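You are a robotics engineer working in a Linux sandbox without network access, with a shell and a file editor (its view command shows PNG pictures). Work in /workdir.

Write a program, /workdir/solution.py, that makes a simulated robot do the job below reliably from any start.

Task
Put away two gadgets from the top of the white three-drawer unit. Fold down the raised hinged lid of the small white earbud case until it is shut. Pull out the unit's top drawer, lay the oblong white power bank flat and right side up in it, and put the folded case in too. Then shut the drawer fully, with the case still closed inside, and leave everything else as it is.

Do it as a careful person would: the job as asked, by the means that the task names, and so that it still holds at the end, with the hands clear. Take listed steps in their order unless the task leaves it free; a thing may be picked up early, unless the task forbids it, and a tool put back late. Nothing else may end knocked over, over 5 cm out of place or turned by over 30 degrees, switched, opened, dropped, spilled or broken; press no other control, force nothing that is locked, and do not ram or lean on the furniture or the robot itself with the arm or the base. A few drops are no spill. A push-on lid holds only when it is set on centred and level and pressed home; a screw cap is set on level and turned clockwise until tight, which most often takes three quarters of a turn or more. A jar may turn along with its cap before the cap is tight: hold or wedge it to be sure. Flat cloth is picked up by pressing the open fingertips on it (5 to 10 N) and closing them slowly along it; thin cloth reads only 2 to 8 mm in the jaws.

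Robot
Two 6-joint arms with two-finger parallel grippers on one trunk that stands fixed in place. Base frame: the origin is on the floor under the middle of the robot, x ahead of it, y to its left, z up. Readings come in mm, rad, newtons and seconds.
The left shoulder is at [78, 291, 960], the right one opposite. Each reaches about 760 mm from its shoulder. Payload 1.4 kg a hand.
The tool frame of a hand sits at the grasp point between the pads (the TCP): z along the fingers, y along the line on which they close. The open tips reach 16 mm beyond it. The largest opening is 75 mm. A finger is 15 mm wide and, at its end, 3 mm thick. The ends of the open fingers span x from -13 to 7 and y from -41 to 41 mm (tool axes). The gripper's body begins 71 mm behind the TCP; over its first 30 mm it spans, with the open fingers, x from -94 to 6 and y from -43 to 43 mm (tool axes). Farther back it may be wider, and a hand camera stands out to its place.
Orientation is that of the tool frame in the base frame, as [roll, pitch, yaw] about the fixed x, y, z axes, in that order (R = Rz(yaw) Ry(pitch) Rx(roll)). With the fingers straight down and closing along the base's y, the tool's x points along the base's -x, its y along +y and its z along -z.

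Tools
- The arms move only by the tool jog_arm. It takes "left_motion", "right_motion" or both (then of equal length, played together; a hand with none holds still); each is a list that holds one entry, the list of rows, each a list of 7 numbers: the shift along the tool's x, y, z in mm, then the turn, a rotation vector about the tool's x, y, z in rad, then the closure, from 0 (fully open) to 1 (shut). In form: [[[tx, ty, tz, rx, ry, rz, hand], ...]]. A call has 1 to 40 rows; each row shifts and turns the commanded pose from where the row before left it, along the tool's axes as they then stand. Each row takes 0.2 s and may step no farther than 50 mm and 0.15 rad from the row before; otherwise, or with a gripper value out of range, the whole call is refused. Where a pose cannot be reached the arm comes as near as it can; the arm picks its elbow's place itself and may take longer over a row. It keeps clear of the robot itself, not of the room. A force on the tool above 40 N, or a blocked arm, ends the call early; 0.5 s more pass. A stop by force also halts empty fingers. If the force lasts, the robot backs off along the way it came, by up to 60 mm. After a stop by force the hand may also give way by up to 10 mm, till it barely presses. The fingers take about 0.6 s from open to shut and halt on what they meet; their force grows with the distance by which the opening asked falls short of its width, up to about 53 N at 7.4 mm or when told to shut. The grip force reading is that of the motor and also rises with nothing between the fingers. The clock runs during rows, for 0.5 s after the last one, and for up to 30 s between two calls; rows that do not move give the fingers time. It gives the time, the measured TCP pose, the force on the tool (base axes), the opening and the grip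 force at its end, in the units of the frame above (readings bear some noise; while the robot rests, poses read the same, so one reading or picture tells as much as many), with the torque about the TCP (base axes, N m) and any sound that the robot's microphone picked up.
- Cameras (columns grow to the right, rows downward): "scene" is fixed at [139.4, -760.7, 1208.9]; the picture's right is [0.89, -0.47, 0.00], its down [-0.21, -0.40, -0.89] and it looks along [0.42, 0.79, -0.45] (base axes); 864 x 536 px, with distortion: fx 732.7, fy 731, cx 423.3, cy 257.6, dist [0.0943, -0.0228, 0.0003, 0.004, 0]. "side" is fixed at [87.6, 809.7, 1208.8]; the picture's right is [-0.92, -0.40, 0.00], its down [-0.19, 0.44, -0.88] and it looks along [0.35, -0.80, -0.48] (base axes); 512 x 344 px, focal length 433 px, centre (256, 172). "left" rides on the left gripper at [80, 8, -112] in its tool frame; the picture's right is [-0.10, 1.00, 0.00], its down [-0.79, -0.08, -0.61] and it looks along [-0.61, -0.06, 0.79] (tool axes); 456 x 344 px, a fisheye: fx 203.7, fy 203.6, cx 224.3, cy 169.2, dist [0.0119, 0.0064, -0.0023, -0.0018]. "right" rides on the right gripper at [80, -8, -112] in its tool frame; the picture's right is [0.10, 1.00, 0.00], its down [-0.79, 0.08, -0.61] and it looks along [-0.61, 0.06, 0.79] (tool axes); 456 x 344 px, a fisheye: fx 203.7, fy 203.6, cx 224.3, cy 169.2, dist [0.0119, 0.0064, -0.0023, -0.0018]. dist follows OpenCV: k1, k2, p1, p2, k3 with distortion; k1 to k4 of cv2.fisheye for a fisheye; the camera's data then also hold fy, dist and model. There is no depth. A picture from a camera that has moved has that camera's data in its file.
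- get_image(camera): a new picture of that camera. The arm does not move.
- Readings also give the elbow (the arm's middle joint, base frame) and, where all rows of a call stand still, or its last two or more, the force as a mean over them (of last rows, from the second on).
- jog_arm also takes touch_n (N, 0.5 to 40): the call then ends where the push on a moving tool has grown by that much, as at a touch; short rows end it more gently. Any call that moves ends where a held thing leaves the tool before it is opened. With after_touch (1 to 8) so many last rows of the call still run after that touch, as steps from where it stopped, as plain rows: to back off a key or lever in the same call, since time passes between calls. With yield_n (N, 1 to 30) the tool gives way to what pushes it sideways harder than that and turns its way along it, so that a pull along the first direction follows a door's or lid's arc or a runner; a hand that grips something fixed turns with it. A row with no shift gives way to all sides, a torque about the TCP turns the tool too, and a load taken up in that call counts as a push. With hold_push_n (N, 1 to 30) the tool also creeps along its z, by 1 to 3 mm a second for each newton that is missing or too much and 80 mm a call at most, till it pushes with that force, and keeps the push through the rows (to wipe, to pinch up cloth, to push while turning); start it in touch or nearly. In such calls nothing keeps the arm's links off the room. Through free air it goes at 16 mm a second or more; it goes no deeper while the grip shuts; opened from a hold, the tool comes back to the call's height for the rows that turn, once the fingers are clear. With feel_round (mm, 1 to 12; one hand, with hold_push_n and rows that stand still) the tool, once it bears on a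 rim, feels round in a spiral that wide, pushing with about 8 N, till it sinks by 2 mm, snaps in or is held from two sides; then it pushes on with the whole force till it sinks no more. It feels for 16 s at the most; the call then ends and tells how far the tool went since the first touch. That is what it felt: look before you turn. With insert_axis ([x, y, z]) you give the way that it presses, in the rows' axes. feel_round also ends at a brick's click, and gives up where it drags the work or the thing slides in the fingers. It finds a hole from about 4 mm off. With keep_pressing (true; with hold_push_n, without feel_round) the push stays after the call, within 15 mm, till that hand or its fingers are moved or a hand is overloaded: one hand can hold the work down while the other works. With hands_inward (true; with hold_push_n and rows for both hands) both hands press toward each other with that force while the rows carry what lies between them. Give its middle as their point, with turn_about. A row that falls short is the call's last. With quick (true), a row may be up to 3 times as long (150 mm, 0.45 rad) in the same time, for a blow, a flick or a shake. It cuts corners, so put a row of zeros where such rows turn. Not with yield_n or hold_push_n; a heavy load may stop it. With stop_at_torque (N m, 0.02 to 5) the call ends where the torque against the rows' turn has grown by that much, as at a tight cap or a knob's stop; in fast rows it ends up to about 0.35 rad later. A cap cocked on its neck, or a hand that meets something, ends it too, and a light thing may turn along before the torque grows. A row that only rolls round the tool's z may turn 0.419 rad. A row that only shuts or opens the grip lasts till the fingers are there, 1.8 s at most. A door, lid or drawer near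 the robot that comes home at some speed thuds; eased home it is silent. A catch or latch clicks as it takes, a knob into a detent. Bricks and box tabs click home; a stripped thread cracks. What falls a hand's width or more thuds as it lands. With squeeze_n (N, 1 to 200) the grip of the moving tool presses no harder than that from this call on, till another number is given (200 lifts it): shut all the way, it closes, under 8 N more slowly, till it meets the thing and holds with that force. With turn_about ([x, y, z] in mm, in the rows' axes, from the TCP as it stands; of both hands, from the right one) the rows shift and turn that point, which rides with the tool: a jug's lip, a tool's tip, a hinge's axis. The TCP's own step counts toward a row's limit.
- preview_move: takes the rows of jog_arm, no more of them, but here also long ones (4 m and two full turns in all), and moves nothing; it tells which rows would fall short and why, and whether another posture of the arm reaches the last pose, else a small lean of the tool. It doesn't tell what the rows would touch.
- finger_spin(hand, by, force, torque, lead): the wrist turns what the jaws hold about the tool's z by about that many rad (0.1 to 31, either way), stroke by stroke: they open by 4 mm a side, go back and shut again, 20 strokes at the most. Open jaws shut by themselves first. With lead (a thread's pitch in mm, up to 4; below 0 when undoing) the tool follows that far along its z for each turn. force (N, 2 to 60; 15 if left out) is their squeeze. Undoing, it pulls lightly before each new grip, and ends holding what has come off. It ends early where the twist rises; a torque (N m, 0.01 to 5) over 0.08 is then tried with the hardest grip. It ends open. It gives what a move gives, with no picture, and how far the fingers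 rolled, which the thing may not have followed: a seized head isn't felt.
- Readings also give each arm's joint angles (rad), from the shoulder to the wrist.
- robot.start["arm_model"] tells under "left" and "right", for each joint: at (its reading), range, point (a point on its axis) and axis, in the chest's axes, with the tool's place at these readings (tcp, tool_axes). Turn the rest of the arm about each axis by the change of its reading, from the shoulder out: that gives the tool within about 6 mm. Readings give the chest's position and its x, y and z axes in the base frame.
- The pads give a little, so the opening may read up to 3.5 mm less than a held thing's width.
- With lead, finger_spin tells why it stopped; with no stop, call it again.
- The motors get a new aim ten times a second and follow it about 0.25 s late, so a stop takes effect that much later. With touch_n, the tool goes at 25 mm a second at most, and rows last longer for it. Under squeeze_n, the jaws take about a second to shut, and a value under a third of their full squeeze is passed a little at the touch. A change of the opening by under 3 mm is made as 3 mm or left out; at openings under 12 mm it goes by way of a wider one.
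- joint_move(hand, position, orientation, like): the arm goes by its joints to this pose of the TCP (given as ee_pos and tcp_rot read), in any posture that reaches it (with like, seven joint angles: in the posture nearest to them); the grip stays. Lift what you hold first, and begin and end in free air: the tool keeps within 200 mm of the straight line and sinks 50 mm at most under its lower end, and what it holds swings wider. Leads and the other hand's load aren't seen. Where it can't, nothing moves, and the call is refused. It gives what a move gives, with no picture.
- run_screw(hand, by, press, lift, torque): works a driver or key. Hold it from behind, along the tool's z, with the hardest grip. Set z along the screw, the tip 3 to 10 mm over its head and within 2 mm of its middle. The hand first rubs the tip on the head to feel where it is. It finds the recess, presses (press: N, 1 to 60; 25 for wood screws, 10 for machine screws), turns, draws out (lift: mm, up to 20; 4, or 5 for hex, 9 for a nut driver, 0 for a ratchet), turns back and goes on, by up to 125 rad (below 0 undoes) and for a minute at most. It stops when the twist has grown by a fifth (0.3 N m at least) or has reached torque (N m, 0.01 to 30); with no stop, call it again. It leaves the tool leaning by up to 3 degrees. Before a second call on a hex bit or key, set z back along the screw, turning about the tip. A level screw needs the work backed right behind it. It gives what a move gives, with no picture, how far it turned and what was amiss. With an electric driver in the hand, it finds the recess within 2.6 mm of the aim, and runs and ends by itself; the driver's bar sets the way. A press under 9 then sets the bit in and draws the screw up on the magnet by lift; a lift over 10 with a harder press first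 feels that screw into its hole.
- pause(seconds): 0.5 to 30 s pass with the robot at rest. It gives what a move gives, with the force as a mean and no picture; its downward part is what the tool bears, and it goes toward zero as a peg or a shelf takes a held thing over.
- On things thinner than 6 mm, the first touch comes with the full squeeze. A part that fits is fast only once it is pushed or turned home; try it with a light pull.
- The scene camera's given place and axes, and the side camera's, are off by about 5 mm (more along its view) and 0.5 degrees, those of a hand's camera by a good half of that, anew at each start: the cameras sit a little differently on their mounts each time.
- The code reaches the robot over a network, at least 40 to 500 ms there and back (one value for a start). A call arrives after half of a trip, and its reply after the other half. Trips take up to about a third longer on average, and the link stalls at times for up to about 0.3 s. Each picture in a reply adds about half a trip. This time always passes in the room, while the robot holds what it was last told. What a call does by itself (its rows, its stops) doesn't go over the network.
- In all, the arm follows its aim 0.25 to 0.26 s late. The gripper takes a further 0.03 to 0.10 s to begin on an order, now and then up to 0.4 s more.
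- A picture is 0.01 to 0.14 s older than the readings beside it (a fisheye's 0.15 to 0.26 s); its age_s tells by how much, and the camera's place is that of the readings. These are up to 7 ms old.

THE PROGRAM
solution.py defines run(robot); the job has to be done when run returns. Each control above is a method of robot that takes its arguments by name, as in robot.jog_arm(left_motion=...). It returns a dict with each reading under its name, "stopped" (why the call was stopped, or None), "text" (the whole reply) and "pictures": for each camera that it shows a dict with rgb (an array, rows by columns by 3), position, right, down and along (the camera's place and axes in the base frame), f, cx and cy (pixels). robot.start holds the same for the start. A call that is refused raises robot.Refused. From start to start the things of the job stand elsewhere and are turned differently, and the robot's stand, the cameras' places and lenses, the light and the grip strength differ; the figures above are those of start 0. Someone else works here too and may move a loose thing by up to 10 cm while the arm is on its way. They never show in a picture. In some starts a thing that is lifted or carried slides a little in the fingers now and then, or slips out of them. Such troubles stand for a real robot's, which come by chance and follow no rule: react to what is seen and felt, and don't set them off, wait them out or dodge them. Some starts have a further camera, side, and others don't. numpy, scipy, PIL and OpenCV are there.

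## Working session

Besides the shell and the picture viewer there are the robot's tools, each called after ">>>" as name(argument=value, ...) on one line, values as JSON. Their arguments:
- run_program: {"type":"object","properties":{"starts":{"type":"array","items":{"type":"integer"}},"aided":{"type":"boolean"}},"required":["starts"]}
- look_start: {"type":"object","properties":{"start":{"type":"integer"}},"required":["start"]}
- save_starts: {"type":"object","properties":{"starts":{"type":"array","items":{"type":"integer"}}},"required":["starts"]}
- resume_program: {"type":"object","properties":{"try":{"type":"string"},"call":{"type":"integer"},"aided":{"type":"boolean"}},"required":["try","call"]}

Start 0 reads:
t: 0.0
left_ee_pos: [290.0, 164.8, 984.5]
left_tcp_rot: [3.129, -0.009, 3.138]
left_force: [-0.5, 1.0, 0.2]
left_ft_torque: [0.0, 0.0, 0.0]
left_opening: 75.0
left_gripper_force: 0.1
left_joint angles: [0.463, 0.14, 0.0, 1.66, 1.356, 1.578, 0.459]
left_elbow: [111.0, 275.0, 1221.1]
right_ee_pos: [260.8, -82.1, 985.6]
right_tcp_rot: [3.131, 0.002, -3.141]
right_force: [0.0, 0.0, 0.6]
right_ft_torque: [0.03, -0.05, 0.0]
right_opening: 75.0
right_gripper_force: 0.1
right_joint angles: [0.724, 0.204, 0.0, 1.578, 1.353, 1.564, 0.724]
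right_elbow: [114.9, -251.0, 1218.0]
chest position: [0.1, 0.1, 959.9]
chest axes: [[1.0, 0.0, 0.0], [0.0, 1.0, 0.0], [0.0, 0.0, 1.0]]
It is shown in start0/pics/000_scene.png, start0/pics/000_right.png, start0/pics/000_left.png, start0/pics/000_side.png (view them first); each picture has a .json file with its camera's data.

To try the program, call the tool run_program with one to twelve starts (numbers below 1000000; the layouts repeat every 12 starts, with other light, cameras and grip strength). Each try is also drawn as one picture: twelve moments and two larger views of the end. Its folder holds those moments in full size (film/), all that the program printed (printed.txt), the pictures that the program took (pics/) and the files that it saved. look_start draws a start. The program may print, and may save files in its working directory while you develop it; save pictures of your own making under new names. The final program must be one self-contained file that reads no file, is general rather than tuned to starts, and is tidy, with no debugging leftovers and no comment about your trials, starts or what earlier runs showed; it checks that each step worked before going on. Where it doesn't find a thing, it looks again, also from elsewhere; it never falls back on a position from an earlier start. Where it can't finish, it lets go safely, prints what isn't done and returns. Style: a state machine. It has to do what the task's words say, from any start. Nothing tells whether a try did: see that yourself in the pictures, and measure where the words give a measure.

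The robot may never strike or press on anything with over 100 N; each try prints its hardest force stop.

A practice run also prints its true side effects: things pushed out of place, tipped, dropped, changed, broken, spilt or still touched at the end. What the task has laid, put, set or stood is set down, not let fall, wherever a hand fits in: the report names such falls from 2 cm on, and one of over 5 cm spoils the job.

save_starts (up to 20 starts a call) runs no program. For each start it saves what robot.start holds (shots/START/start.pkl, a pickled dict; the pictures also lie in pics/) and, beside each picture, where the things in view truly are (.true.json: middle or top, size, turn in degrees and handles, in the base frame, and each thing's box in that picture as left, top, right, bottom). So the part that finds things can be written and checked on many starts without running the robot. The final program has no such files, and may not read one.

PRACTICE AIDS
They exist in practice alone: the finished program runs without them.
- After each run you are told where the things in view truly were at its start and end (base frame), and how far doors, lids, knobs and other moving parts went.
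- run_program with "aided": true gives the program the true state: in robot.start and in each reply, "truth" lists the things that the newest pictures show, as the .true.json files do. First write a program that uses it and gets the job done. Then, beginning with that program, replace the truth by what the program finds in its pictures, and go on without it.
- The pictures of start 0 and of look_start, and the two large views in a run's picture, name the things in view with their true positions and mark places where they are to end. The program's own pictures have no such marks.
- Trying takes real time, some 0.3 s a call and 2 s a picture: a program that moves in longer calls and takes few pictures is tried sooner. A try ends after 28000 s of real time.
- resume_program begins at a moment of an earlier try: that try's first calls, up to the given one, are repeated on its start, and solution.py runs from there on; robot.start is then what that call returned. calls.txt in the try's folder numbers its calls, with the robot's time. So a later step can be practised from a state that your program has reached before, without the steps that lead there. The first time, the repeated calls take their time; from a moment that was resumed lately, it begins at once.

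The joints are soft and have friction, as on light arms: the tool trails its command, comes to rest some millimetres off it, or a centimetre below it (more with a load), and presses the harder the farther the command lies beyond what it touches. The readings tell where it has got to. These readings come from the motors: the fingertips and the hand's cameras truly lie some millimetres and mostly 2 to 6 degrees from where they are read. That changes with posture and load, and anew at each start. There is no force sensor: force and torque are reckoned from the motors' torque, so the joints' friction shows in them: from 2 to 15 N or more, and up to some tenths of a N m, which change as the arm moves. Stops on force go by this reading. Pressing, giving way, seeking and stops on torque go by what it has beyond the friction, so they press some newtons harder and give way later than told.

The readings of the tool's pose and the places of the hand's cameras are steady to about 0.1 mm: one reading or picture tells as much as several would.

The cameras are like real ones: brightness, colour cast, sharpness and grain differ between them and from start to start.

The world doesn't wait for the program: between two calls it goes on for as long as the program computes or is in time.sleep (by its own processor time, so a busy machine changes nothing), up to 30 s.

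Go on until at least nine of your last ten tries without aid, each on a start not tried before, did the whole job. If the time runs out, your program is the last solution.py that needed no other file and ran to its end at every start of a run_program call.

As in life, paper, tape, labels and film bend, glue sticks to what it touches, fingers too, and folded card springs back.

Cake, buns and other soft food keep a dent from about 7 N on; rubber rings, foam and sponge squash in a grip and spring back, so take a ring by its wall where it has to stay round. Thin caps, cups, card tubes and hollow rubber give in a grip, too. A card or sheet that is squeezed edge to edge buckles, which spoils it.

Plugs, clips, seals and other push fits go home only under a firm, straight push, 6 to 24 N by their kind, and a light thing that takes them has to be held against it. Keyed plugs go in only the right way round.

```bash
cd /workdir; ls -laR . | head -50; nproc; free -g; python3 -c "import cv2, numpy, scipy; print(cv2.__version__, numpy.__version__, scipy.__version__)"; python3 --version
```

```text
.:
total 16
drwxr-xr-x  4 agent agent 4096 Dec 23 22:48 .
drwxr-xr-x 22 root  root  4096 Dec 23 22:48 ..
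drwxr-xr-x  2 agent agent 4096 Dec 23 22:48 pics
drwxr-xr-x  3 agent agent 4096 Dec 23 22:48 start0

./pics:
total 8
drwxr-xr-x 2 agent agent 4096 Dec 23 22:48 .
drwxr-xr-x 4 agent agent 4096 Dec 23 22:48 ..

./start0:
total 12
drwxr-xr-x 3 agent agent 4096 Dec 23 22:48 .
drwxr-xr-x 4 agent agent 4096 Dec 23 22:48 ..
drwxr-xr-x 2 agent agent 4096 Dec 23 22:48 pics

./start0/pics:
total 1256
drwxr-xr-x 2 agent agent   4096 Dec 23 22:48 .
drwxr-xr-x 3 agent agent   4096 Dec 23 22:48 ..
-rw-r--r-- 1 agent agent    274 Jan  1  1970 000_left.json
-rw-r--r-- 1 agent agent 232209 Jan  1  1970 000_left.png
-rw-r--r-- 1 agent agent    273 Jan  1  1970 000_right.json
-rw-r--r-- 1 agent agent 222860 Jan  1  1970 000_right.png
-rw-r--r-- 1 agent agent    273 Jan  1  1970 000_scene.json
-rw-r--r-- 1 agent agent 544304 Jan  1  1970 000_scene.png
-rw-r--r-- 1 agent agent    196 Jan  1  1970 000_side.json
-rw-r--r-- 1 agent agent 254139 Jan  1  1970 000_side.png
2
               total        used        free      shared  buff/cache   available
Mem:               3           0           3           0           0           3
Swap:              0           0           0
4.12.0 2.3.5 1.16.1
Python 3.13.15
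```

View /workdir/start0/pics/000_scene.png

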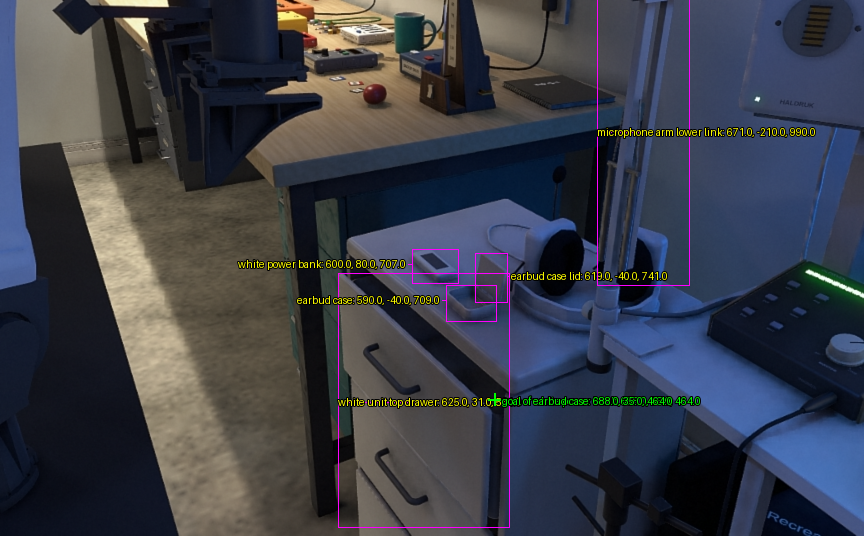

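View /workdir/start0/pics/000_right.png

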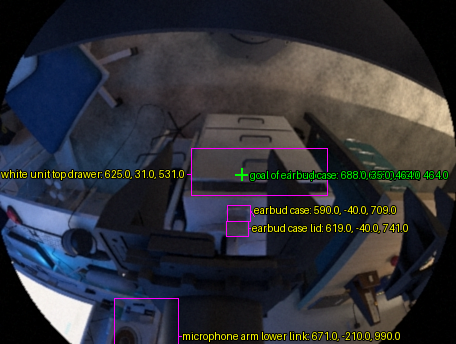

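View /workdir/start0/pics/000_left.png

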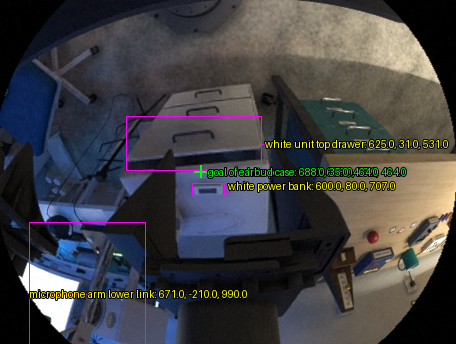

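View /workdir/start0/pics/000_side.png

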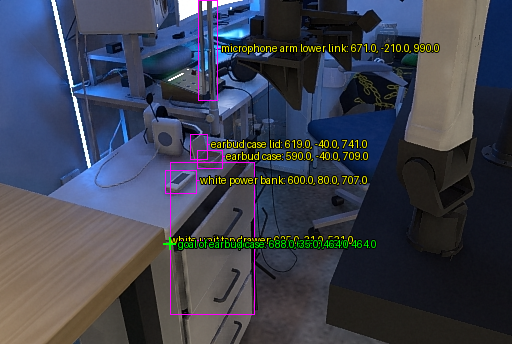

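>>> save_starts(starts=[0,1,2,3,4,5,6,7,8,9,10,11])

```text
shots/0: start.pkl, pics/000_scene.true.json, pics/000_right.true.json, pics/000_left.true.json, pics/000_side.true.json
shots/1: start.pkl, pics/000_scene.true.json, pics/000_right.true.json, pics/000_left.true.json, pics/000_side.true.json
shots/2: start.pkl, pics/000_scene.true.json, pics/000_right.true.json, pics/000_left.true.json, pics/000_side.true.json
shots/3: start.pkl, pics/000_scene.true.json, pics/000_right.true.json, pics/000_left.true.json, pics/000_side.true.json
shots/4: start.pkl, pics/000_scene.true.json, pics/000_right.true.json, pics/000_left.true.json, pics/000_side.true.json
shots/5: start.pkl, pics/000_scene.true.json, pics/000_right.true.json, pics/000_left.true.json, pics/000_side.true.json
shots/6: start.pkl, pics/000_scene.true.json, pics/000_right.true.json, pics/000_left.true.json, pics/000_side.true.json
shots/7: start.pkl, pics/000_scene.true.json, pics/000_right.true.json, pics/000_left.true.json, pics/000_side.true.json
shots/8: start.pkl, pics/000_scene.true.json, pics/000_right.true.json, pics/000_left.true.json, pics/000_side.true.json
shots/9: start.pkl, pics/000_scene.true.json, pics/000_right.true.json, pics/000_left.true.json, pics/000_side.true.json
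shots/10: start.pkl, pics/000_scene.true.json, pics/000_right.true.json, pics/000_left.true.json, pics/000_side.true.json
shots/11: start.pkl, pics/000_scene.true.json, pics/000_right.true.json, pics/000_left.true.json, pics/000_side.true.json
```

```bash
cd /workdir; cat start0/pics/*.json; ls -R shots | head -60
```

```text
{"position": [210.4, 171.7, 1095.6], "right": [0.1005, 0.9948, 0.0127], "down": [0.7916, -0.0877, 0.6047], "along": [0.6027, -0.0507, -0.7964], "f": 203.7, "cx": 224.3, "cy": 169.2, "fy": 203.6, "dist": [0.0119, 0.0064, -0.0023, -0.0018], "model": "fisheye", "age_s": 0.194}{"position": [180.7, -90.9, 1096.0], "right": [-0.0975, 0.9952, 0.0111], "down": [0.7857, 0.0701, 0.6147], "along": [0.6109, 0.0687, -0.7887], "f": 203.7, "cx": 224.3, "cy": 169.2, "fy": 203.6, "dist": [0.0119, 0.0064, -0.0023, -0.0018], "model": "fisheye", "age_s": 0.175}{"position": [139.4, -760.7, 1208.9], "right": [0.885, -0.4657, 0.0], "down": [-0.2107, -0.4004, -0.8918], "along": [0.4153, 0.7892, -0.4524], "f": 732.7, "cx": 423.3, "cy": 257.6, "fy": 731.0, "dist": [0.0943, -0.0228, 0.0003, 0.004, 0], "model": "radial", "age_s": 0.024}{"position": [87.6, 809.7, 1208.8], "right": [-0.9153, -0.4029, 0.0], "down": [-0.1938, 0.4403, -0.8767], "along": [0.3532, -0.8024, -0.4811], "f": 433.3, "cx": 256.0, "cy": 172.0, "age_s": 0.049}shots:
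0
1
10
11
2
3
4
5
6
7
8
9

shots/0:
pics
start.pkl

shots/0/pics:
000_left.json
000_left.png
000_left.true.json
000_right.json
000_right.png
000_right.true.json
000_scene.json
000_scene.png
000_scene.true.json
000_side.json
000_side.png
000_side.true.json

shots/1:
pics
start.pkl

shots/1/pics:
000_left.json
000_left.png
000_left.true.json
000_right.json
000_right.png
000_right.true.json
000_scene.json
000_scene.png
000_scene.true.json
000_side.json
000_side.png
000_side.true.json

shots/10:
pics
start.pkl

shots/10/pics:
000_left.json
000_left.png
000_left.true.json
000_right.json
000_right.png
```

```bash
cd /workdir; cat shots/0/pics/000_scene.true.json; echo; python3 -c "
import pickle, numpy as np
s=pickle.load(open('shots/0/start.pkl','rb'))
for k,v in s.items():
    if k=='pictures':
        for c,p in v.items(): print(c,{a:(b if a!='rgb' else b.shape) for a,b in p.items()})
    else: print(k,repr(v))
"
```

```text
{"time_s": 0.0, "things": [{"name": "earbud case lid", "centre": [619.0, -40.0, 741.0], "handles": [[624.0, -40.0, 763.0]], "moves": "turns", "axis": [0.0, 1.0, 0.0], "pivot": [613.0, -40.0, 718.0], "now": 100.0, "shut_open": [0.0, 100.0], "box": [475, 253, 507, 302]}, {"name": "white unit top drawer", "centre": [625.0, 31.0, 531.0], "handles": [[491.0, 33.0, 585.0]], "moves": "slides", "axis": [-1.0, -0.06, 0.0], "now": 12.0, "shut_open": [0.0, 240.0], "box": [338, 273, 509, 527]}, {"name": "white power bank", "centre": [600.0, 80.0, 707.0], "size": [85.0, 35.0, 14.0], "yaw": -90.0, "tilt": 0, "foot_top_z": [700.0, 714.0], "box": [412, 249, 458, 283]}, {"name": "white unit top drawer", "top": [688.0, 35.0, 464.0], "size": [380.0, 280.0], "yaw": -86.0}, {"name": "earbud case", "centre": [590.0, -40.0, 709.0], "size": [60.0, 46.0, 18.0], "yaw": -90.0,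 "tilt": 0, "foot_top_z": [700.0, 718.0], "box": [446, 285, 496, 321]}, {"name": "microphone arm lower link", "centre": [671.0, -210.0, 990.0], "handles": [[663.0, -211.0, 969.0]], "moves": "turns", "axis": [-0.08, 1.0, 0.0], "pivot": [665.0, -209.0, 785.0], "now": -0.0, "shut_open": [-10.0, 25.0], "box": [597, -26, 689, 285]}]}
stopped None
text 't: 0.0\nleft_ee_pos: [290.0, 164.8, 984.5]\nleft_tcp_rot: [3.129, -0.009, 3.138]\nleft_force: [-0.5, 1.0, 0.2]\nleft_ft_torque: [0.0, 0.0, 0.0]\nleft_opening: 75.0\nleft_gripper_force: 0.1\nleft_joint angles: [0.463, 0.14, 0.0, 1.66, 1.356, 1.578, 0.459]\nleft_elbow: [111.0, 275.0, 1221.1]\nright_ee_pos: [260.8, -82.1, 985.6]\nright_tcp_rot: [3.131, 0.002, -3.141]\nright_force: [0.0, 0.0, 0.6]\nright_ft_torque: [0.03, -0.05, 0.0]\nright_opening: 75.0\nright_gripper_force: 0.1\nright_joint angles: [0.724, 0.204, 0.0, 1.578, 1.353, 1.564, 0.724]\nright_elbow: [114.9, -251.0, 1218.0]\nchest position: [0.1, 0.1, 959.9]\nchest axes: [[1.0, 0.0, 0.0], [0.0, 1.0, 0.0], [0.0, 0.0, 1.0]]'
t 0.0
left_ee_pos [290.0, 164.8, 984.5]
left_tcp_rot [3.129, -0.009, 3.138]
left_force [-0.5, 1.0, 0.2]
left_ft_torque [0.0, 0.0, 0.0]
left_opening 75.0
left_gripper_force 0.1
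left_joint angles [0.463, 0.14, 0.0, 1.66, 1.356, 1.578, 0.459]
left_elbow [111.0, 275.0, 1221.1]
right_ee_pos [260.8, -82.1, 985.6]
right_tcp_rot [3.131, 0.002, -3.141]
right_force [0.0, 0.0, 0.6]
right_ft_torque [0.03, -0.05, 0.0]
right_opening 75.0
right_gripper_force 0.1
right_joint angles [0.724, 0.204, 0.0, 1.578, 1.353, 1.564, 0.724]
right_elbow [114.9, -251.0, 1218.0]
chest position [0.1, 0.1, 959.9]
chest axes [[1.0, 0.0, 0.0], [0.0, 1.0, 0.0], [0.0, 0.0, 1.0]]
scene {'position': array([ 139.4, -760.7, 1208.9]), 'right': array([ 0.885 , -0.4657,  0.    ]), 'down': array([-0.2107, -0.4004, -0.8918]), 'along': array([ 0.4153,  0.7892, -0.4524]), 'f': 732.7, 'cx': 423.3, 'cy': 257.6, 'fy': 731.0, 'dist': array([ 0.0943, -0.0228,  0.0003,  0.004 ,  0.    ]), 'model': 'radial', 'age_s': 0.024, 'rgb': (536, 864, 3)}
right {'position': array([ 180.7,  -90.9, 1096. ]), 'right': array([-0.0975,  0.9952,  0.0111]), 'down': array([0.7857, 0.0701, 0.6147]), 'along': array([ 0.6109,  0.0687, -0.7887]), 'f': 203.7, 'cx': 224.3, 'cy': 169.2, 'fy': 203.6, 'dist': array([ 0.0119,  0.0064, -0.0023, -0.0018]), 'model': 'fisheye', 'age_s': 0.175, 'rgb': (344, 456, 3)}
left {'position': array([ 210.4,  171.7, 1095.6]), 'right': array([0.1005, 0.9948, 0.0127]), 'down': array([ 0.7916, -0.0877,  0.6047]), 'along': array([ 0.6027, -0.0507, -0.7964]), 'f': 203.7, 'cx': 224.3, 'cy': 169.2, 'fy': 203.6, 'dist': array([ 0.0119,  0.0064, -0.0023, -0.0018]), 'model': 'fisheye', 'age_s': 0.194, 'rgb': (344, 456, 3)}
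side {'position': array([  87.6,  809.7, 1208.8]), 'right': array([-0.9153, -0.4029,  0.    ]), 'down': array([-0.1938,  0.4403, -0.8767]), 'along': array([ 0.3532, -0.8024, -0.4811]), 'f': 433.3, 'cx': 256.0, 'cy': 172.0, 'age_s': 0.049, 'rgb': (344, 512, 3)}
arm_model {'left': {'at': [0.46286, 0.13875, 0.0, 1.66051, 1.3556, 1.5783, 0.45955], 'range': [[-2.58309, 3.01942], [-1.53589, 2.05949], [0.0, 0.0], [0.03491, 3.05433], [-1.53589, 1.53589], [0.03491, 3.10669], [-2.05949, 2.05949]], 'point': [[60.0, 300.0, -40.9], [77.9, 291.0, 0.0], [77.9, 291.0, 0.0], [110.6, 274.7, 261.5], [336.3, 162.1, 264.4], [370.7, 145.0, 189.9], [335.1, 163.0, 155.1]], 'axis': [[0.0, 0.0, -1.0], [0.4465, 0.8948, 0.0], [0.0, 0.0, 0.0], [0.4465, 0.8948, 0.0], [0.4465, 0.8948, 0.0], [0.8947, -0.4464, -0.0133], [0.0086, -0.0127, 0.9999]], 'slides': [False, False, False, False, False, False, False], 'tcp': [290.0, 164.8, 24.5], 'tool_axes': [[-1.0, 0.0032, 0.0086], [0.0033, 0.9999, 0.0126], [-0.0086, 0.0127, -0.9999]]}, 'right': {'at': [0.72396, 0.20473, 0.0, 1.57708, 1.35211, 1.56399, 0.72431], 'range': [[-2.58309, 3.01942], [-1.53589, 2.05949], [0.0, 0.0], [0.03491, 3.05433], [-1.53589, 1.53589], [0.03491, 3.10669], [-2.05949, 2.05949]], 'point': [[60.0, -300.0, -40.9], [75.0, -286.7, 0.0], [75.0, -286.7, 0.0], [115.2, -251.2, 258.5], [304.1, -84.2, 265.9], [334.1, -57.6, 192.2], [304.5, -83.4, 156.6]], 'axis': [[0.0, 0.0, 1.0], [-0.6624, 0.7491, 0.0], [0.0, 0.0, 0.0], [-0.6624, 0.7491, 0.0], [-0.6624, 0.7491, 0.0], [-0.7491, -0.6624, -0.0078], [0.0013, 0.0103, -0.9999]], 'slides': [False, False, False, False, False, False, False], 'tcp': [260.7, -82.1, 25.5], 'tool_axes': [[-1.0, 0.0003, -0.0013], [0.0003, 0.9999, 0.0103], [0.0013, 0.0103, -0.9999]]}}
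```

```bash
cd /workdir; python3 -c "
import json,pickle
for i in range(12):
    s=pickle.load(open(f'shots/{i}/start.pkl','rb'))
    print(i, s['left_ee_pos'], s['right_ee_pos'], list(s['pictures']), s['pictures']['scene']['position'],s['pictures']['scene']['along'], s['pictures']['scene']['f'],s['pictures']['left']['f'])
    d={}
    for c in ['scene','left','right','side']:
        t=json.load(open(f'shots/{i}/pics/000_{c}.true.json'))
        for o in (t if isinstance(t,list) else t.get('things',t)):
            d[o['name']]=o
    for k,o in d.items():
        print('   ',{a:b for a,b in o.items() if a!='box'})
"
```

```text
0 [290.0, 164.8, 984.5] [260.8, -82.1, 985.6] ['scene', 'right', 'left', 'side'] [ 139.4 -760.7 1208.9] [ 0.4153  0.7892 -0.4524] 732.7 203.7
    {'name': 'earbud case lid', 'centre': [619.0, -40.0, 741.0], 'handles': [[624.0, -40.0, 763.0]], 'moves': 'turns', 'axis': [0.0, 1.0, 0.0], 'pivot': [613.0, -40.0, 718.0], 'now': 100.0, 'shut_open': [0.0, 100.0]}
    {'name': 'white unit top drawer', 'top': [688.0, 35.0, 464.0], 'size': [380.0, 280.0], 'yaw': -86.0}
    {'name': 'white power bank', 'centre': [600.0, 80.0, 707.0], 'size': [85.0, 35.0, 14.0], 'yaw': -90.0, 'tilt': 0, 'foot_top_z': [700.0, 714.0]}
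    {'name': 'earbud case', 'centre': [590.0, -40.0, 709.0], 'size': [60.0, 46.0, 18.0], 'yaw': -90.0, 'tilt': 0, 'foot_top_z': [700.0, 718.0]}
    {'name': 'microphone arm lower link', 'centre': [671.0, -210.0, 990.0], 'handles': [[663.0, -211.0, 969.0]], 'moves': 'turns', 'axis': [-0.08, 1.0, 0.0], 'pivot': [665.0, -209.0, 785.0], 'now': -0.0, 'shut_open': [-10.0, 25.0]}
1 [325.8, 224.8, 895.7] [365.2, -147.0, 905.3] ['scene', 'right', 'left', 'side'] [ 131.3 1038.7 1572.4] [ 0.2469 -0.7316 -0.6355] 732.7 203.7
    {'name': 'earbud case lid', 'centre': [619.0, 10.0, 741.0], 'handles': [[624.0, 10.0, 763.0]], 'moves': 'turns', 'axis': [0.0, 1.0, 0.0], 'pivot': [613.0, 10.0, 718.0], 'now': 100.0, 'shut_open': [0.0, 100.0]}
    {'name': 'white unit top drawer', 'top': [688.0, 85.0, 464.0], 'size': [380.0, 280.0], 'yaw': -87.0}
    {'name': 'white power bank', 'centre': [600.0, 130.0, 707.0], 'size': [85.0, 35.0, 14.0], 'yaw': -90.0, 'tilt': 0, 'foot_top_z': [700.0, 714.0]}
    {'name': 'earbud case', 'centre': [590.0, 10.0, 709.0], 'size': [60.0, 46.0, 18.0], 'yaw': -90.0, 'tilt': 0, 'foot_top_z': [700.0, 718.0]}
    {'name': 'microphone arm lower link', 'centre': [671.0, -161.0, 990.0], 'handles': [[663.0, -161.0, 969.0]], 'moves': 'turns', 'axis': [-0.08, 1.0, 0.0], 'pivot': [665.0, -159.0, 785.0], 'now': -0.0, 'shut_open': [-10.0, 25.0]}
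    {'name': 'microphone arm swivel', 'centre': [665.0, -159.0, 788.0], 'moves': 'turns', 'axis': [0.0, 0.0, 1.0], 'pivot': [665.0, -159.0, 785.0], 'now': 0.0, 'shut_open': [-50.0, 35.0]}
    {'name': 'microphone cable', 'centre': [362.0, -218.0, 1264.0], 'corners': [[415.0, -205.0, 1300.0], [416.0, -195.0, 1310.0], [308.0, -239.0, 1276.0], [308.0, -239.0, 1276.0]], 'top_z': 1310.0}
    {'name': 'white gaming headset', 'centre': [735.0, -49.0, 783.0], 'size': [178.0, 187.0, 175.0], 'yaw': -90.0, 'tilt': 0, 'foot_top_z': [695.0, 870.0]}
    {'name': 'microphone cable to the interface', 'centre': [772.0, -193.0, 758.0], 'corners': [[846.0, -206.0, 760.0], [679.0, -169.0, 767.0], [679.0, -169.0, 767.0], [850.0, -226.0, 766.0]], 'top_z': 767.0}
    {'name': 'audio interface dim key', 'centre': [772.0, -257.0, 788.0], 'handles': [[772.0, -257.0, 790.0]], 'moves': 'slides', 'axis': [0.21, 0.01, -0.98], 'now': -0.0, 'shut_open': [0.0, 2.0]}
    {'name': 'audio interface mute key', 'centre': [773.0, -290.0, 788.0], 'handles': [[773.0, -290.0, 790.0]], 'moves': 'slides', 'axis': [0.21, 0.01, -0.98], 'now': -0.0, 'shut_open': [0.0, 2.0]}
2 [308.0, 130.9, 981.9] [318.6, -98.9, 921.3] ['scene', 'right', 'left', 'side'] [-251.6 1185.5 1817.7] [ 0.4131 -0.6709 -0.6158] 732.7 203.7
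    {'name': 'earbud case lid', 'centre': [619.0, -40.0, 741.0], 'handles': [[624.0, -40.0, 763.0]], 'moves': 'turns', 'axis': [0.0, 1.0, 0.0], 'pivot': [613.0, -40.0, 718.0], 'now': 100.0, 'shut_open': [0.0, 100.0]}
    {'name': 'white unit top drawer', 'top': [688.0, 35.0, 464.0], 'size': [380.0, 280.0], 'yaw': -87.0}
    {'name': 'white power bank', 'centre': [600.0, 80.0, 707.0], 'size': [85.0, 35.0, 14.0], 'yaw': -90.0, 'tilt': 0, 'foot_top_z': [700.0, 714.0]}
    {'name': 'earbud case', 'centre': [590.0, -40.0, 709.0], 'size': [60.0, 46.0, 18.0], 'yaw': -90.0, 'tilt': 0, 'foot_top_z': [700.0, 718.0]}
    {'name': 'microphone arm lower link', 'centre': [671.0, -211.0, 990.0], 'handles': [[663.0, -211.0, 969.0]], 'moves': 'turns', 'axis': [-0.08, 1.0, 0.0], 'pivot': [665.0, -209.0, 785.0], 'now': -0.0, 'shut_open': [-10.0, 25.0]}
    {'name': 'microphone cable', 'centre': [362.0, -268.0, 1264.0], 'corners': [[415.0, -255.0, 1300.0], [416.0, -245.0, 1310.0], [308.0, -289.0, 1276.0], [308.0, -289.0, 1276.0]], 'top_z': 1310.0}
    {'name': 'microphone arm swivel', 'centre': [665.0, -209.0, 788.0], 'moves': 'turns', 'axis': [0.0, 0.0, 1.0], 'pivot': [665.0, -209.0, 785.0], 'now': 0.0, 'shut_open': [-50.0, 35.0]}
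3 [303.6, 139.4, 987.7] [368.4, -139.9, 944.1] ['scene', 'right', 'left', 'side'] [ -20.3  950.9 1573.8] [ 0.3577 -0.6982 -0.6201] 732.7 203.7
    {'name': 'earbud case lid', 'centre': [619.0, -40.0, 741.0], 'handles': [[624.0, -40.0, 763.0]], 'moves': 'turns', 'axis': [0.0, 1.0, 0.0], 'pivot': [613.0, -40.0, 718.0], 'now': 100.0, 'shut_open': [0.0, 100.0]}
    {'name': 'white unit top drawer', 'top': [688.0, 35.0, 464.0], 'size': [380.0, 280.0], 'yaw': -87.0}
    {'name': 'white power bank', 'centre': [600.0, 80.0, 707.0], 'size': [85.0, 35.0, 14.0], 'yaw': -90.0, 'tilt': 0, 'foot_top_z': [700.0, 714.0]}
    {'name': 'earbud case', 'centre': [590.0, -40.0, 709.0], 'size': [60.0, 46.0, 18.0], 'yaw': -90.0, 'tilt': 0, 'foot_top_z': [700.0, 718.0]}
    {'name': 'microphone arm lower link', 'centre': [671.0, -211.0, 990.0], 'handles': [[663.0, -211.0, 969.0]], 'moves': 'turns', 'axis': [-0.08, 1.0, 0.0], 'pivot': [665.0, -209.0, 785.0], 'now': -0.0, 'shut_open': [-10.0, 25.0]}
    {'name': 'microphone cable', 'centre': [362.0, -268.0, 1264.0], 'corners': [[415.0, -255.0, 1300.0], [416.0, -245.0, 1310.0], [308.0, -289.0, 1276.0], [308.0, -289.0, 1276.0]], 'top_z': 1310.0}
    {'name': 'microphone arm swivel', 'centre': [665.0, -209.0, 788.0], 'moves': 'turns', 'axis': [0.0, 0.0, 1.0], 'pivot': [665.0, -209.0, 785.0], 'now': 0.0, 'shut_open': [-50.0, 35.0]}
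    {'name': 'white gaming headset', 'centre': [735.0, -99.0, 783.0], 'size': [178.0, 187.0, 175.0], 'yaw': -90.0, 'tilt': 0, 'foot_top_z': [695.0, 870.0]}
4 [373.7, 209.7, 942.0] [297.3, -153.5, 940.3] ['scene', 'right', 'left', 'side'] [ 488.2 1003.8 1636.4] [-0.0159 -0.7588 -0.6511] 732.7 203.7
    {'name': 'earbud case lid', 'centre': [619.0, -40.0, 741.0], 'handles': [[624.0, -40.0, 763.0]], 'moves': 'turns', 'axis': [0.0, 1.0, 0.0], 'pivot': [613.0, -40.0, 718.0], 'now': 100.0, 'shut_open': [0.0, 100.0]}
    {'name': 'white unit top drawer', 'centre': [625.0, 31.0, 531.0], 'handles': [[491.0, 33.0, 585.0]], 'moves': 'slides', 'axis': [-1.0, -0.06, 0.0], 'now': 12.0, 'shut_open': [0.0, 240.0]}
    {'name': 'white power bank', 'centre': [600.0, 80.0, 707.0], 'size': [85.0, 35.0, 14.0], 'yaw': -90.0, 'tilt': 0, 'foot_top_z': [700.0, 714.0]}
    {'name': 'earbud case', 'centre': [590.0, -40.0, 709.0], 'size': [60.0, 46.0, 18.0], 'yaw': -90.0, 'tilt': 0, 'foot_top_z': [700.0, 718.0]}
    {'name': 'microphone cable', 'centre': [362.0, -268.0, 1264.0], 'corners': [[415.0, -255.0, 1300.0], [416.0, -245.0, 1310.0], [308.0, -289.0, 1276.0], [308.0, -289.0, 1276.0]], 'top_z': 1310.0}
    {'name': 'microphone arm lower link', 'centre': [671.0, -211.0, 990.0], 'handles': [[663.0, -211.0, 969.0]], 'moves': 'turns', 'axis': [-0.08, 1.0, 0.0], 'pivot': [665.0, -209.0, 785.0], 'now': -0.0, 'shut_open': [-10.0, 25.0]}
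    {'name': 'microphone arm swivel', 'centre': [665.0, -209.0, 788.0], 'moves': 'turns', 'axis': [0.0, 0.0, 1.0], 'pivot': [665.0, -209.0, 785.0], 'now': 0.0, 'shut_open': [-50.0, 35.0]}
5 [292.8, 158.9, 1002.4] [367.5, -144.9, 875.8] ['scene', 'right', 'left', 'side'] [ 475.3 -600.6 1466.9] [-0.0575  0.6607 -0.7485] 732.7 203.7
    {'name': 'earbud case lid', 'centre': [569.0, -40.0, 741.0], 'handles': [[574.0, -40.0, 763.0]], 'moves': 'turns', 'axis': [0.0, 1.0, 0.0], 'pivot': [563.0, -40.0, 718.0], 'now': 100.0, 'shut_open': [0.0, 100.0]}
    {'name': 'white unit top drawer', 'centre': [575.0, 31.0, 531.0], 'handles': [[441.0, 33.0, 585.0]], 'moves': 'slides', 'axis': [-1.0, -0.06, 0.0], 'now': 12.0, 'shut_open': [0.0, 240.0]}
    {'name': 'white power bank', 'centre': [550.0, 80.0, 707.0], 'size': [85.0, 35.0, 14.0], 'yaw': -90.0, 'tilt': 0, 'foot_top_z': [700.0, 714.0]}
    {'name': 'earbud case', 'centre': [540.0, -40.0, 709.0], 'size': [60.0, 46.0, 18.0], 'yaw': -90.0, 'tilt': 0, 'foot_top_z': [700.0, 718.0]}
    {'name': 'microphone arm swivel', 'centre': [615.0, -209.0, 788.0], 'moves': 'turns', 'axis': [0.0, 0.0, 1.0], 'pivot': [615.0, -209.0, 785.0], 'now': 0.0, 'shut_open': [-50.0, 35.0]}
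    {'name': 'microphone arm lower link', 'centre': [624.0, -210.0, 990.0], 'handles': [[616.0, -211.0, 969.0]], 'moves': 'turns', 'axis': [-0.08, 1.0, 0.0], 'pivot': [615.0, -209.0, 785.0], 'now': 0.9, 'shut_open': [-10.0, 25.0]}
    {'name': 'white gaming headset', 'centre': [685.0, -99.0, 783.0], 'size': [178.0, 187.0, 175.0], 'yaw': -90.0, 'tilt': 0, 'foot_top_z': [695.0, 870.0]}
    {'name': 'microphone cable to the interface', 'centre': [722.0, -243.0, 758.0], 'corners': [[796.0, -256.0, 760.0], [629.0, -219.0, 767.0], [629.0, -219.0, 767.0], [800.0, -276.0, 766.0]], 'top_z': 767.0}
    {'name': 'audio interface dim key', 'centre': [722.0, -307.0, 788.0], 'handles': [[722.0, -307.0, 790.0]], 'moves': 'slides', 'axis': [0.21, 0.01, -0.98], 'now': -0.0, 'shut_open': [0.0, 2.0]}
    {'name': 'microphone cable', 'centre': [320.0, -268.0, 1268.0], 'corners': [[373.0, -254.0, 1304.0], [374.0, -245.0, 1314.0], [265.0, -288.0, 1281.0], [265.0, -288.0, 1281.0]], 'top_z': 1314.0}
    {'name': 'audio interface low cut key', 'centre': [755.0, -306.0, 796.0], 'handles': [[755.0, -306.0, 797.0]], 'moves': 'slides', 'axis': [0.21, 0.01, -0.98], 'now': -0.0, 'shut_open': [0.0, 2.0]}
6 [311.8, 121.0, 1002.8] [361.8, -160.1, 899.9] ['scene', 'right', 'left', 'side'] [  44.6  745.1 1272.3] [ 0.4128 -0.7377 -0.5342] 685.3 203.7
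    {'name': 'earbud case lid', 'centre': [619.0, -40.0, 741.0], 'handles': [[624.0, -40.0, 763.0]], 'moves': 'turns', 'axis': [0.0, 1.0, 0.0], 'pivot': [613.0, -40.0, 718.0], 'now': 100.0, 'shut_open': [0.0, 100.0]}
    {'name': 'white unit top drawer', 'top': [688.0, 35.0, 464.0], 'size': [380.0, 280.0], 'yaw': -87.0}
    {'name': 'white power bank', 'centre': [600.0, 80.0, 707.0], 'size': [85.0, 35.0, 14.0], 'yaw': -90.0, 'tilt': 0, 'foot_top_z': [700.0, 714.0]}
    {'name': 'earbud case', 'centre': [590.0, -40.0, 709.0], 'size': [60.0, 46.0, 18.0], 'yaw': -90.0, 'tilt': 0, 'foot_top_z': [700.0, 718.0]}
    {'name': 'microphone arm lower link', 'centre': [671.0, -211.0, 990.0], 'handles': [[663.0, -211.0, 969.0]], 'moves': 'turns', 'axis': [-0.08, 1.0, 0.0], 'pivot': [665.0, -209.0, 785.0], 'now': -0.0, 'shut_open': [-10.0, 25.0]}
    {'name': 'microphone arm swivel', 'centre': [665.0, -209.0, 788.0], 'moves': 'turns', 'axis': [0.0, 0.0, 1.0], 'pivot': [665.0, -209.0, 785.0], 'now': 0.0, 'shut_open': [-50.0, 35.0]}
    {'name': 'white gaming headset', 'centre': [735.0, -99.0, 783.0], 'size': [178.0, 187.0, 175.0], 'yaw': -90.0, 'tilt': 0, 'foot_top_z': [695.0, 870.0]}
    {'name': 'microphone cable to the interface', 'centre': [772.0, -243.0, 758.0], 'corners': [[846.0, -256.0, 760.0], [679.0, -219.0, 767.0], [679.0, -219.0, 767.0], [850.0, -276.0, 766.0]], 'top_z': 767.0}
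7 [313.7, 110.2, 936.6] [313.9, -112.8, 943.0] ['scene', 'right', 'left', 'side'] [  40.8  707.1 1316.8] [ 0.4177 -0.7042 -0.5742] 691.9 203.7
    {'name': 'earbud case lid', 'centre': [619.0, -40.0, 741.0], 'handles': [[624.0, -40.0, 763.0]], 'moves': 'turns', 'axis': [0.0, 1.0, 0.0], 'pivot': [613.0, -40.0, 718.0], 'now': 100.0, 'shut_open': [0.0, 100.0]}
    {'name': 'white unit top drawer', 'top': [688.0, 35.0, 464.0], 'size': [380.0, 280.0], 'yaw': -87.0}
    {'name': 'white power bank', 'centre': [600.0, 80.0, 707.0], 'size': [85.0, 35.0, 14.0], 'yaw': -90.0, 'tilt': 0, 'foot_top_z': [700.0, 714.0]}
    {'name': 'earbud case', 'centre': [590.0, -40.0, 709.0], 'size': [60.0, 46.0, 18.0], 'yaw': -90.0, 'tilt': 0, 'foot_top_z': [700.0, 718.0]}
    {'name': 'microphone cable', 'centre': [362.0, -268.0, 1264.0], 'corners': [[415.0, -255.0, 1300.0], [416.0, -245.0, 1310.0], [308.0, -289.0, 1276.0], [308.0, -289.0, 1276.0]], 'top_z': 1310.0}
    {'name': 'microphone arm lower link', 'centre': [671.0, -211.0, 990.0], 'handles': [[663.0, -211.0, 969.0]], 'moves': 'turns', 'axis': [-0.08, 1.0, 0.0], 'pivot': [665.0, -209.0, 785.0], 'now': -0.0, 'shut_open': [-10.0, 25.0]}
    {'name': 'microphone arm swivel', 'centre': [665.0, -209.0, 788.0], 'moves': 'turns', 'axis': [0.0, 0.0, 1.0], 'pivot': [665.0, -209.0, 785.0], 'now': 0.0, 'shut_open': [-50.0, 35.0]}
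8 [362.9, 156.9, 929.0] [318.4, -98.7, 953.6] ['scene', 'right', 'left', 'side'] [ 145.9  841.1 1195.7] [ 0.3097 -0.8253 -0.4723] 666.0 203.7
    {'name': 'earbud case lid', 'centre': [619.0, -40.0, 741.0], 'handles': [[624.0, -40.0, 763.0]], 'moves': 'turns', 'axis': [0.0, 1.0, 0.0], 'pivot': [613.0, -40.0, 718.0], 'now': 100.0, 'shut_open': [0.0, 100.0]}
    {'name': 'white unit top drawer', 'top': [688.0, 35.0, 464.0], 'size': [380.0, 280.0], 'yaw': -87.0}
    {'name': 'white power bank', 'centre': [600.0, 80.0, 707.0], 'size': [85.0, 35.0, 14.0], 'yaw': -90.0, 'tilt': 0, 'foot_top_z': [700.0, 714.0]}
    {'name': 'earbud case', 'centre': [590.0, -40.0, 709.0], 'size': [60.0, 46.0, 18.0], 'yaw': -90.0, 'tilt': 0, 'foot_top_z': [700.0, 718.0]}
    {'name': 'microphone arm lower link', 'centre': [671.0, -211.0, 990.0], 'handles': [[663.0, -211.0, 969.0]], 'moves': 'turns', 'axis': [-0.08, 1.0, 0.0], 'pivot': [665.0, -209.0, 785.0], 'now': -0.0, 'shut_open': [-10.0, 25.0]}
    {'name': 'microphone arm swivel', 'centre': [665.0, -209.0, 788.0], 'moves': 'turns', 'axis': [0.0, 0.0, 1.0], 'pivot': [665.0, -209.0, 785.0], 'now': 0.0, 'shut_open': [-50.0, 35.0]}
9 [348.1, 181.1, 894.5] [297.4, -151.8, 920.1] ['scene', 'right', 'left', 'side'] [  45.6 -572.8 1387. ] [ 0.4457  0.6392 -0.6267] 732.7 203.7
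    {'name': 'earbud case lid', 'centre': [619.0, -40.0, 741.0], 'handles': [[624.0, -40.0, 763.0]], 'moves': 'turns', 'axis': [0.0, 1.0, 0.0], 'pivot': [613.0, -40.0, 718.0], 'now': 100.0, 'shut_open': [0.0, 100.0]}
    {'name': 'white unit top drawer', 'top': [688.0, 35.0, 464.0], 'size': [380.0, 280.0], 'yaw': -87.0}
    {'name': 'white power bank', 'centre': [600.0, 80.0, 707.0], 'size': [85.0, 35.0, 14.0], 'yaw': -90.0, 'tilt': 0, 'foot_top_z': [700.0, 714.0]}
    {'name': 'earbud case', 'centre': [590.0, -40.0, 709.0], 'size': [60.0, 46.0, 18.0], 'yaw': -90.0, 'tilt': 0, 'foot_top_z': [700.0, 718.0]}
    {'name': 'microphone cable', 'centre': [362.0, -268.0, 1264.0], 'corners': [[415.0, -255.0, 1300.0], [416.0, -245.0, 1310.0], [308.0, -289.0, 1276.0], [308.0, -289.0, 1276.0]], 'top_z': 1310.0}
    {'name': 'microphone arm lower link', 'centre': [671.0, -211.0, 990.0], 'handles': [[663.0, -211.0, 969.0]], 'moves': 'turns', 'axis': [-0.08, 1.0, 0.0], 'pivot': [665.0, -209.0, 785.0], 'now': -0.0, 'shut_open': [-10.0, 25.0]}
    {'name': 'microphone arm swivel', 'centre': [665.0, -209.0, 788.0], 'moves': 'turns', 'axis': [0.0, 0.0, 1.0], 'pivot': [665.0, -209.0, 785.0], 'now': 0.0, 'shut_open': [-50.0, 35.0]}
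10 [365.5, 153.3, 910.6] [309.8, -118.9, 958.3] ['scene', 'right', 'left', 'side'] [  11.1 -945.2 1515.5] [ 0.4078  0.7178 -0.5643] 732.7 203.7
    {'name': 'earbud case lid', 'centre': [619.0, -40.0, 741.0], 'handles': [[624.0, -40.0, 763.0]], 'moves': 'turns', 'axis': [0.0, 1.0, 0.0], 'pivot': [613.0, -40.0, 718.0], 'now': 100.0, 'shut_open': [0.0, 100.0]}
    {'name': 'white unit top drawer', 'top': [688.0, 35.0, 464.0], 'size': [380.0, 280.0], 'yaw': -87.0}
    {'name': 'white power bank', 'centre': [600.0, 80.0, 707.0], 'size': [85.0, 35.0, 14.0], 'yaw': -90.0, 'tilt': 0, 'foot_top_z': [700.0, 714.0]}
    {'name': 'earbud case', 'centre': [590.0, -40.0, 709.0], 'size': [60.0, 46.0, 18.0], 'yaw': -90.0, 'tilt': 0, 'foot_top_z': [700.0, 718.0]}
    {'name': 'microphone cable', 'centre': [362.0, -268.0, 1264.0], 'corners': [[415.0, -255.0, 1300.0], [416.0, -245.0, 1310.0], [308.0, -289.0, 1276.0], [308.0, -289.0, 1276.0]], 'top_z': 1310.0}
    {'name': 'microphone arm lower link', 'centre': [671.0, -211.0, 990.0], 'handles': [[663.0, -211.0, 969.0]], 'moves': 'turns', 'axis': [-0.08, 1.0, 0.0], 'pivot': [665.0, -209.0, 785.0], 'now': -0.0, 'shut_open': [-10.0, 25.0]}
    {'name': 'microphone arm swivel', 'centre': [665.0, -209.0, 788.0], 'moves': 'turns', 'axis': [0.0, 0.0, 1.0], 'pivot': [665.0, -209.0, 785.0], 'now': 0.0, 'shut_open': [-50.0, 35.0]}
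11 [349.1, 186.3, 944.3] [303.4, -140.7, 948.2] ['scene', 'right', 'left', 'side'] [  31.1 -567.7 1382.9] [ 0.4733  0.6234 -0.6224] 732.7 203.7
    {'name': 'earbud case lid', 'centre': [619.0, -40.0, 741.0], 'handles': [[624.0, -40.0, 763.0]], 'moves': 'turns', 'axis': [0.0, 1.0, 0.0], 'pivot': [613.0, -40.0, 718.0], 'now': 100.0, 'shut_open': [0.0, 100.0]}
    {'name': 'white unit top drawer', 'top': [688.0, 35.0, 464.0], 'size': [380.0, 280.0], 'yaw': -87.0}
    {'name': 'white power bank', 'centre': [600.0, 80.0, 707.0], 'size': [85.0, 35.0, 14.0], 'yaw': -90.0, 'tilt': 0, 'foot_top_z': [700.0, 714.0]}
    {'name': 'earbud case', 'centre': [590.0, -40.0, 709.0], 'size': [60.0, 46.0, 18.0], 'yaw': -90.0, 'tilt': 0, 'foot_top_z': [700.0, 718.0]}
    {'name': 'microphone cable', 'centre': [362.0, -268.0, 1264.0], 'corners': [[415.0, -255.0, 1300.0], [416.0, -245.0, 1310.0], [308.0, -289.0, 1276.0], [308.0, -289.0, 1276.0]], 'top_z': 1310.0}
    {'name': 'microphone arm lower link', 'centre': [671.0, -211.0, 990.0], 'handles': [[663.0, -211.0, 969.0]], 'moves': 'turns', 'axis': [-0.08, 1.0, 0.0], 'pivot': [665.0, -209.0, 785.0], 'now': -0.0, 'shut_open': [-10.0, 25.0]}
    {'name': 'microphone arm swivel', 'centre': [665.0, -209.0, 788.0], 'moves': 'turns', 'axis': [0.0, 0.0, 1.0], 'pivot': [665.0, -209.0, 785.0], 'now': 0.0, 'shut_open': [-50.0, 35.0]}
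```

```bash
cd /workdir; mkdir -p view; python3 -c "
import cv2, numpy as np
ims=[cv2.imread(f'shots/{i}/pics/000_scene.png') for i in range(12)]
print([i.shape for i in ims])
for k in range(3):
    s=ims[4*k:4*k+4]
    cv2.imwrite(f'view/sc{k}.png',np.vstack([np.hstack(s[:2]),np.hstack(s[2:])]))
"
```

```text
[(536, 864, 3), (536, 864, 3), (536, 864, 3), (536, 864, 3), (536, 864, 3), (536, 864, 3), (536, 864, 3), (536, 864, 3), (536, 864, 3), (536, 864, 3), (536, 864, 3), (536, 864, 3)]
```

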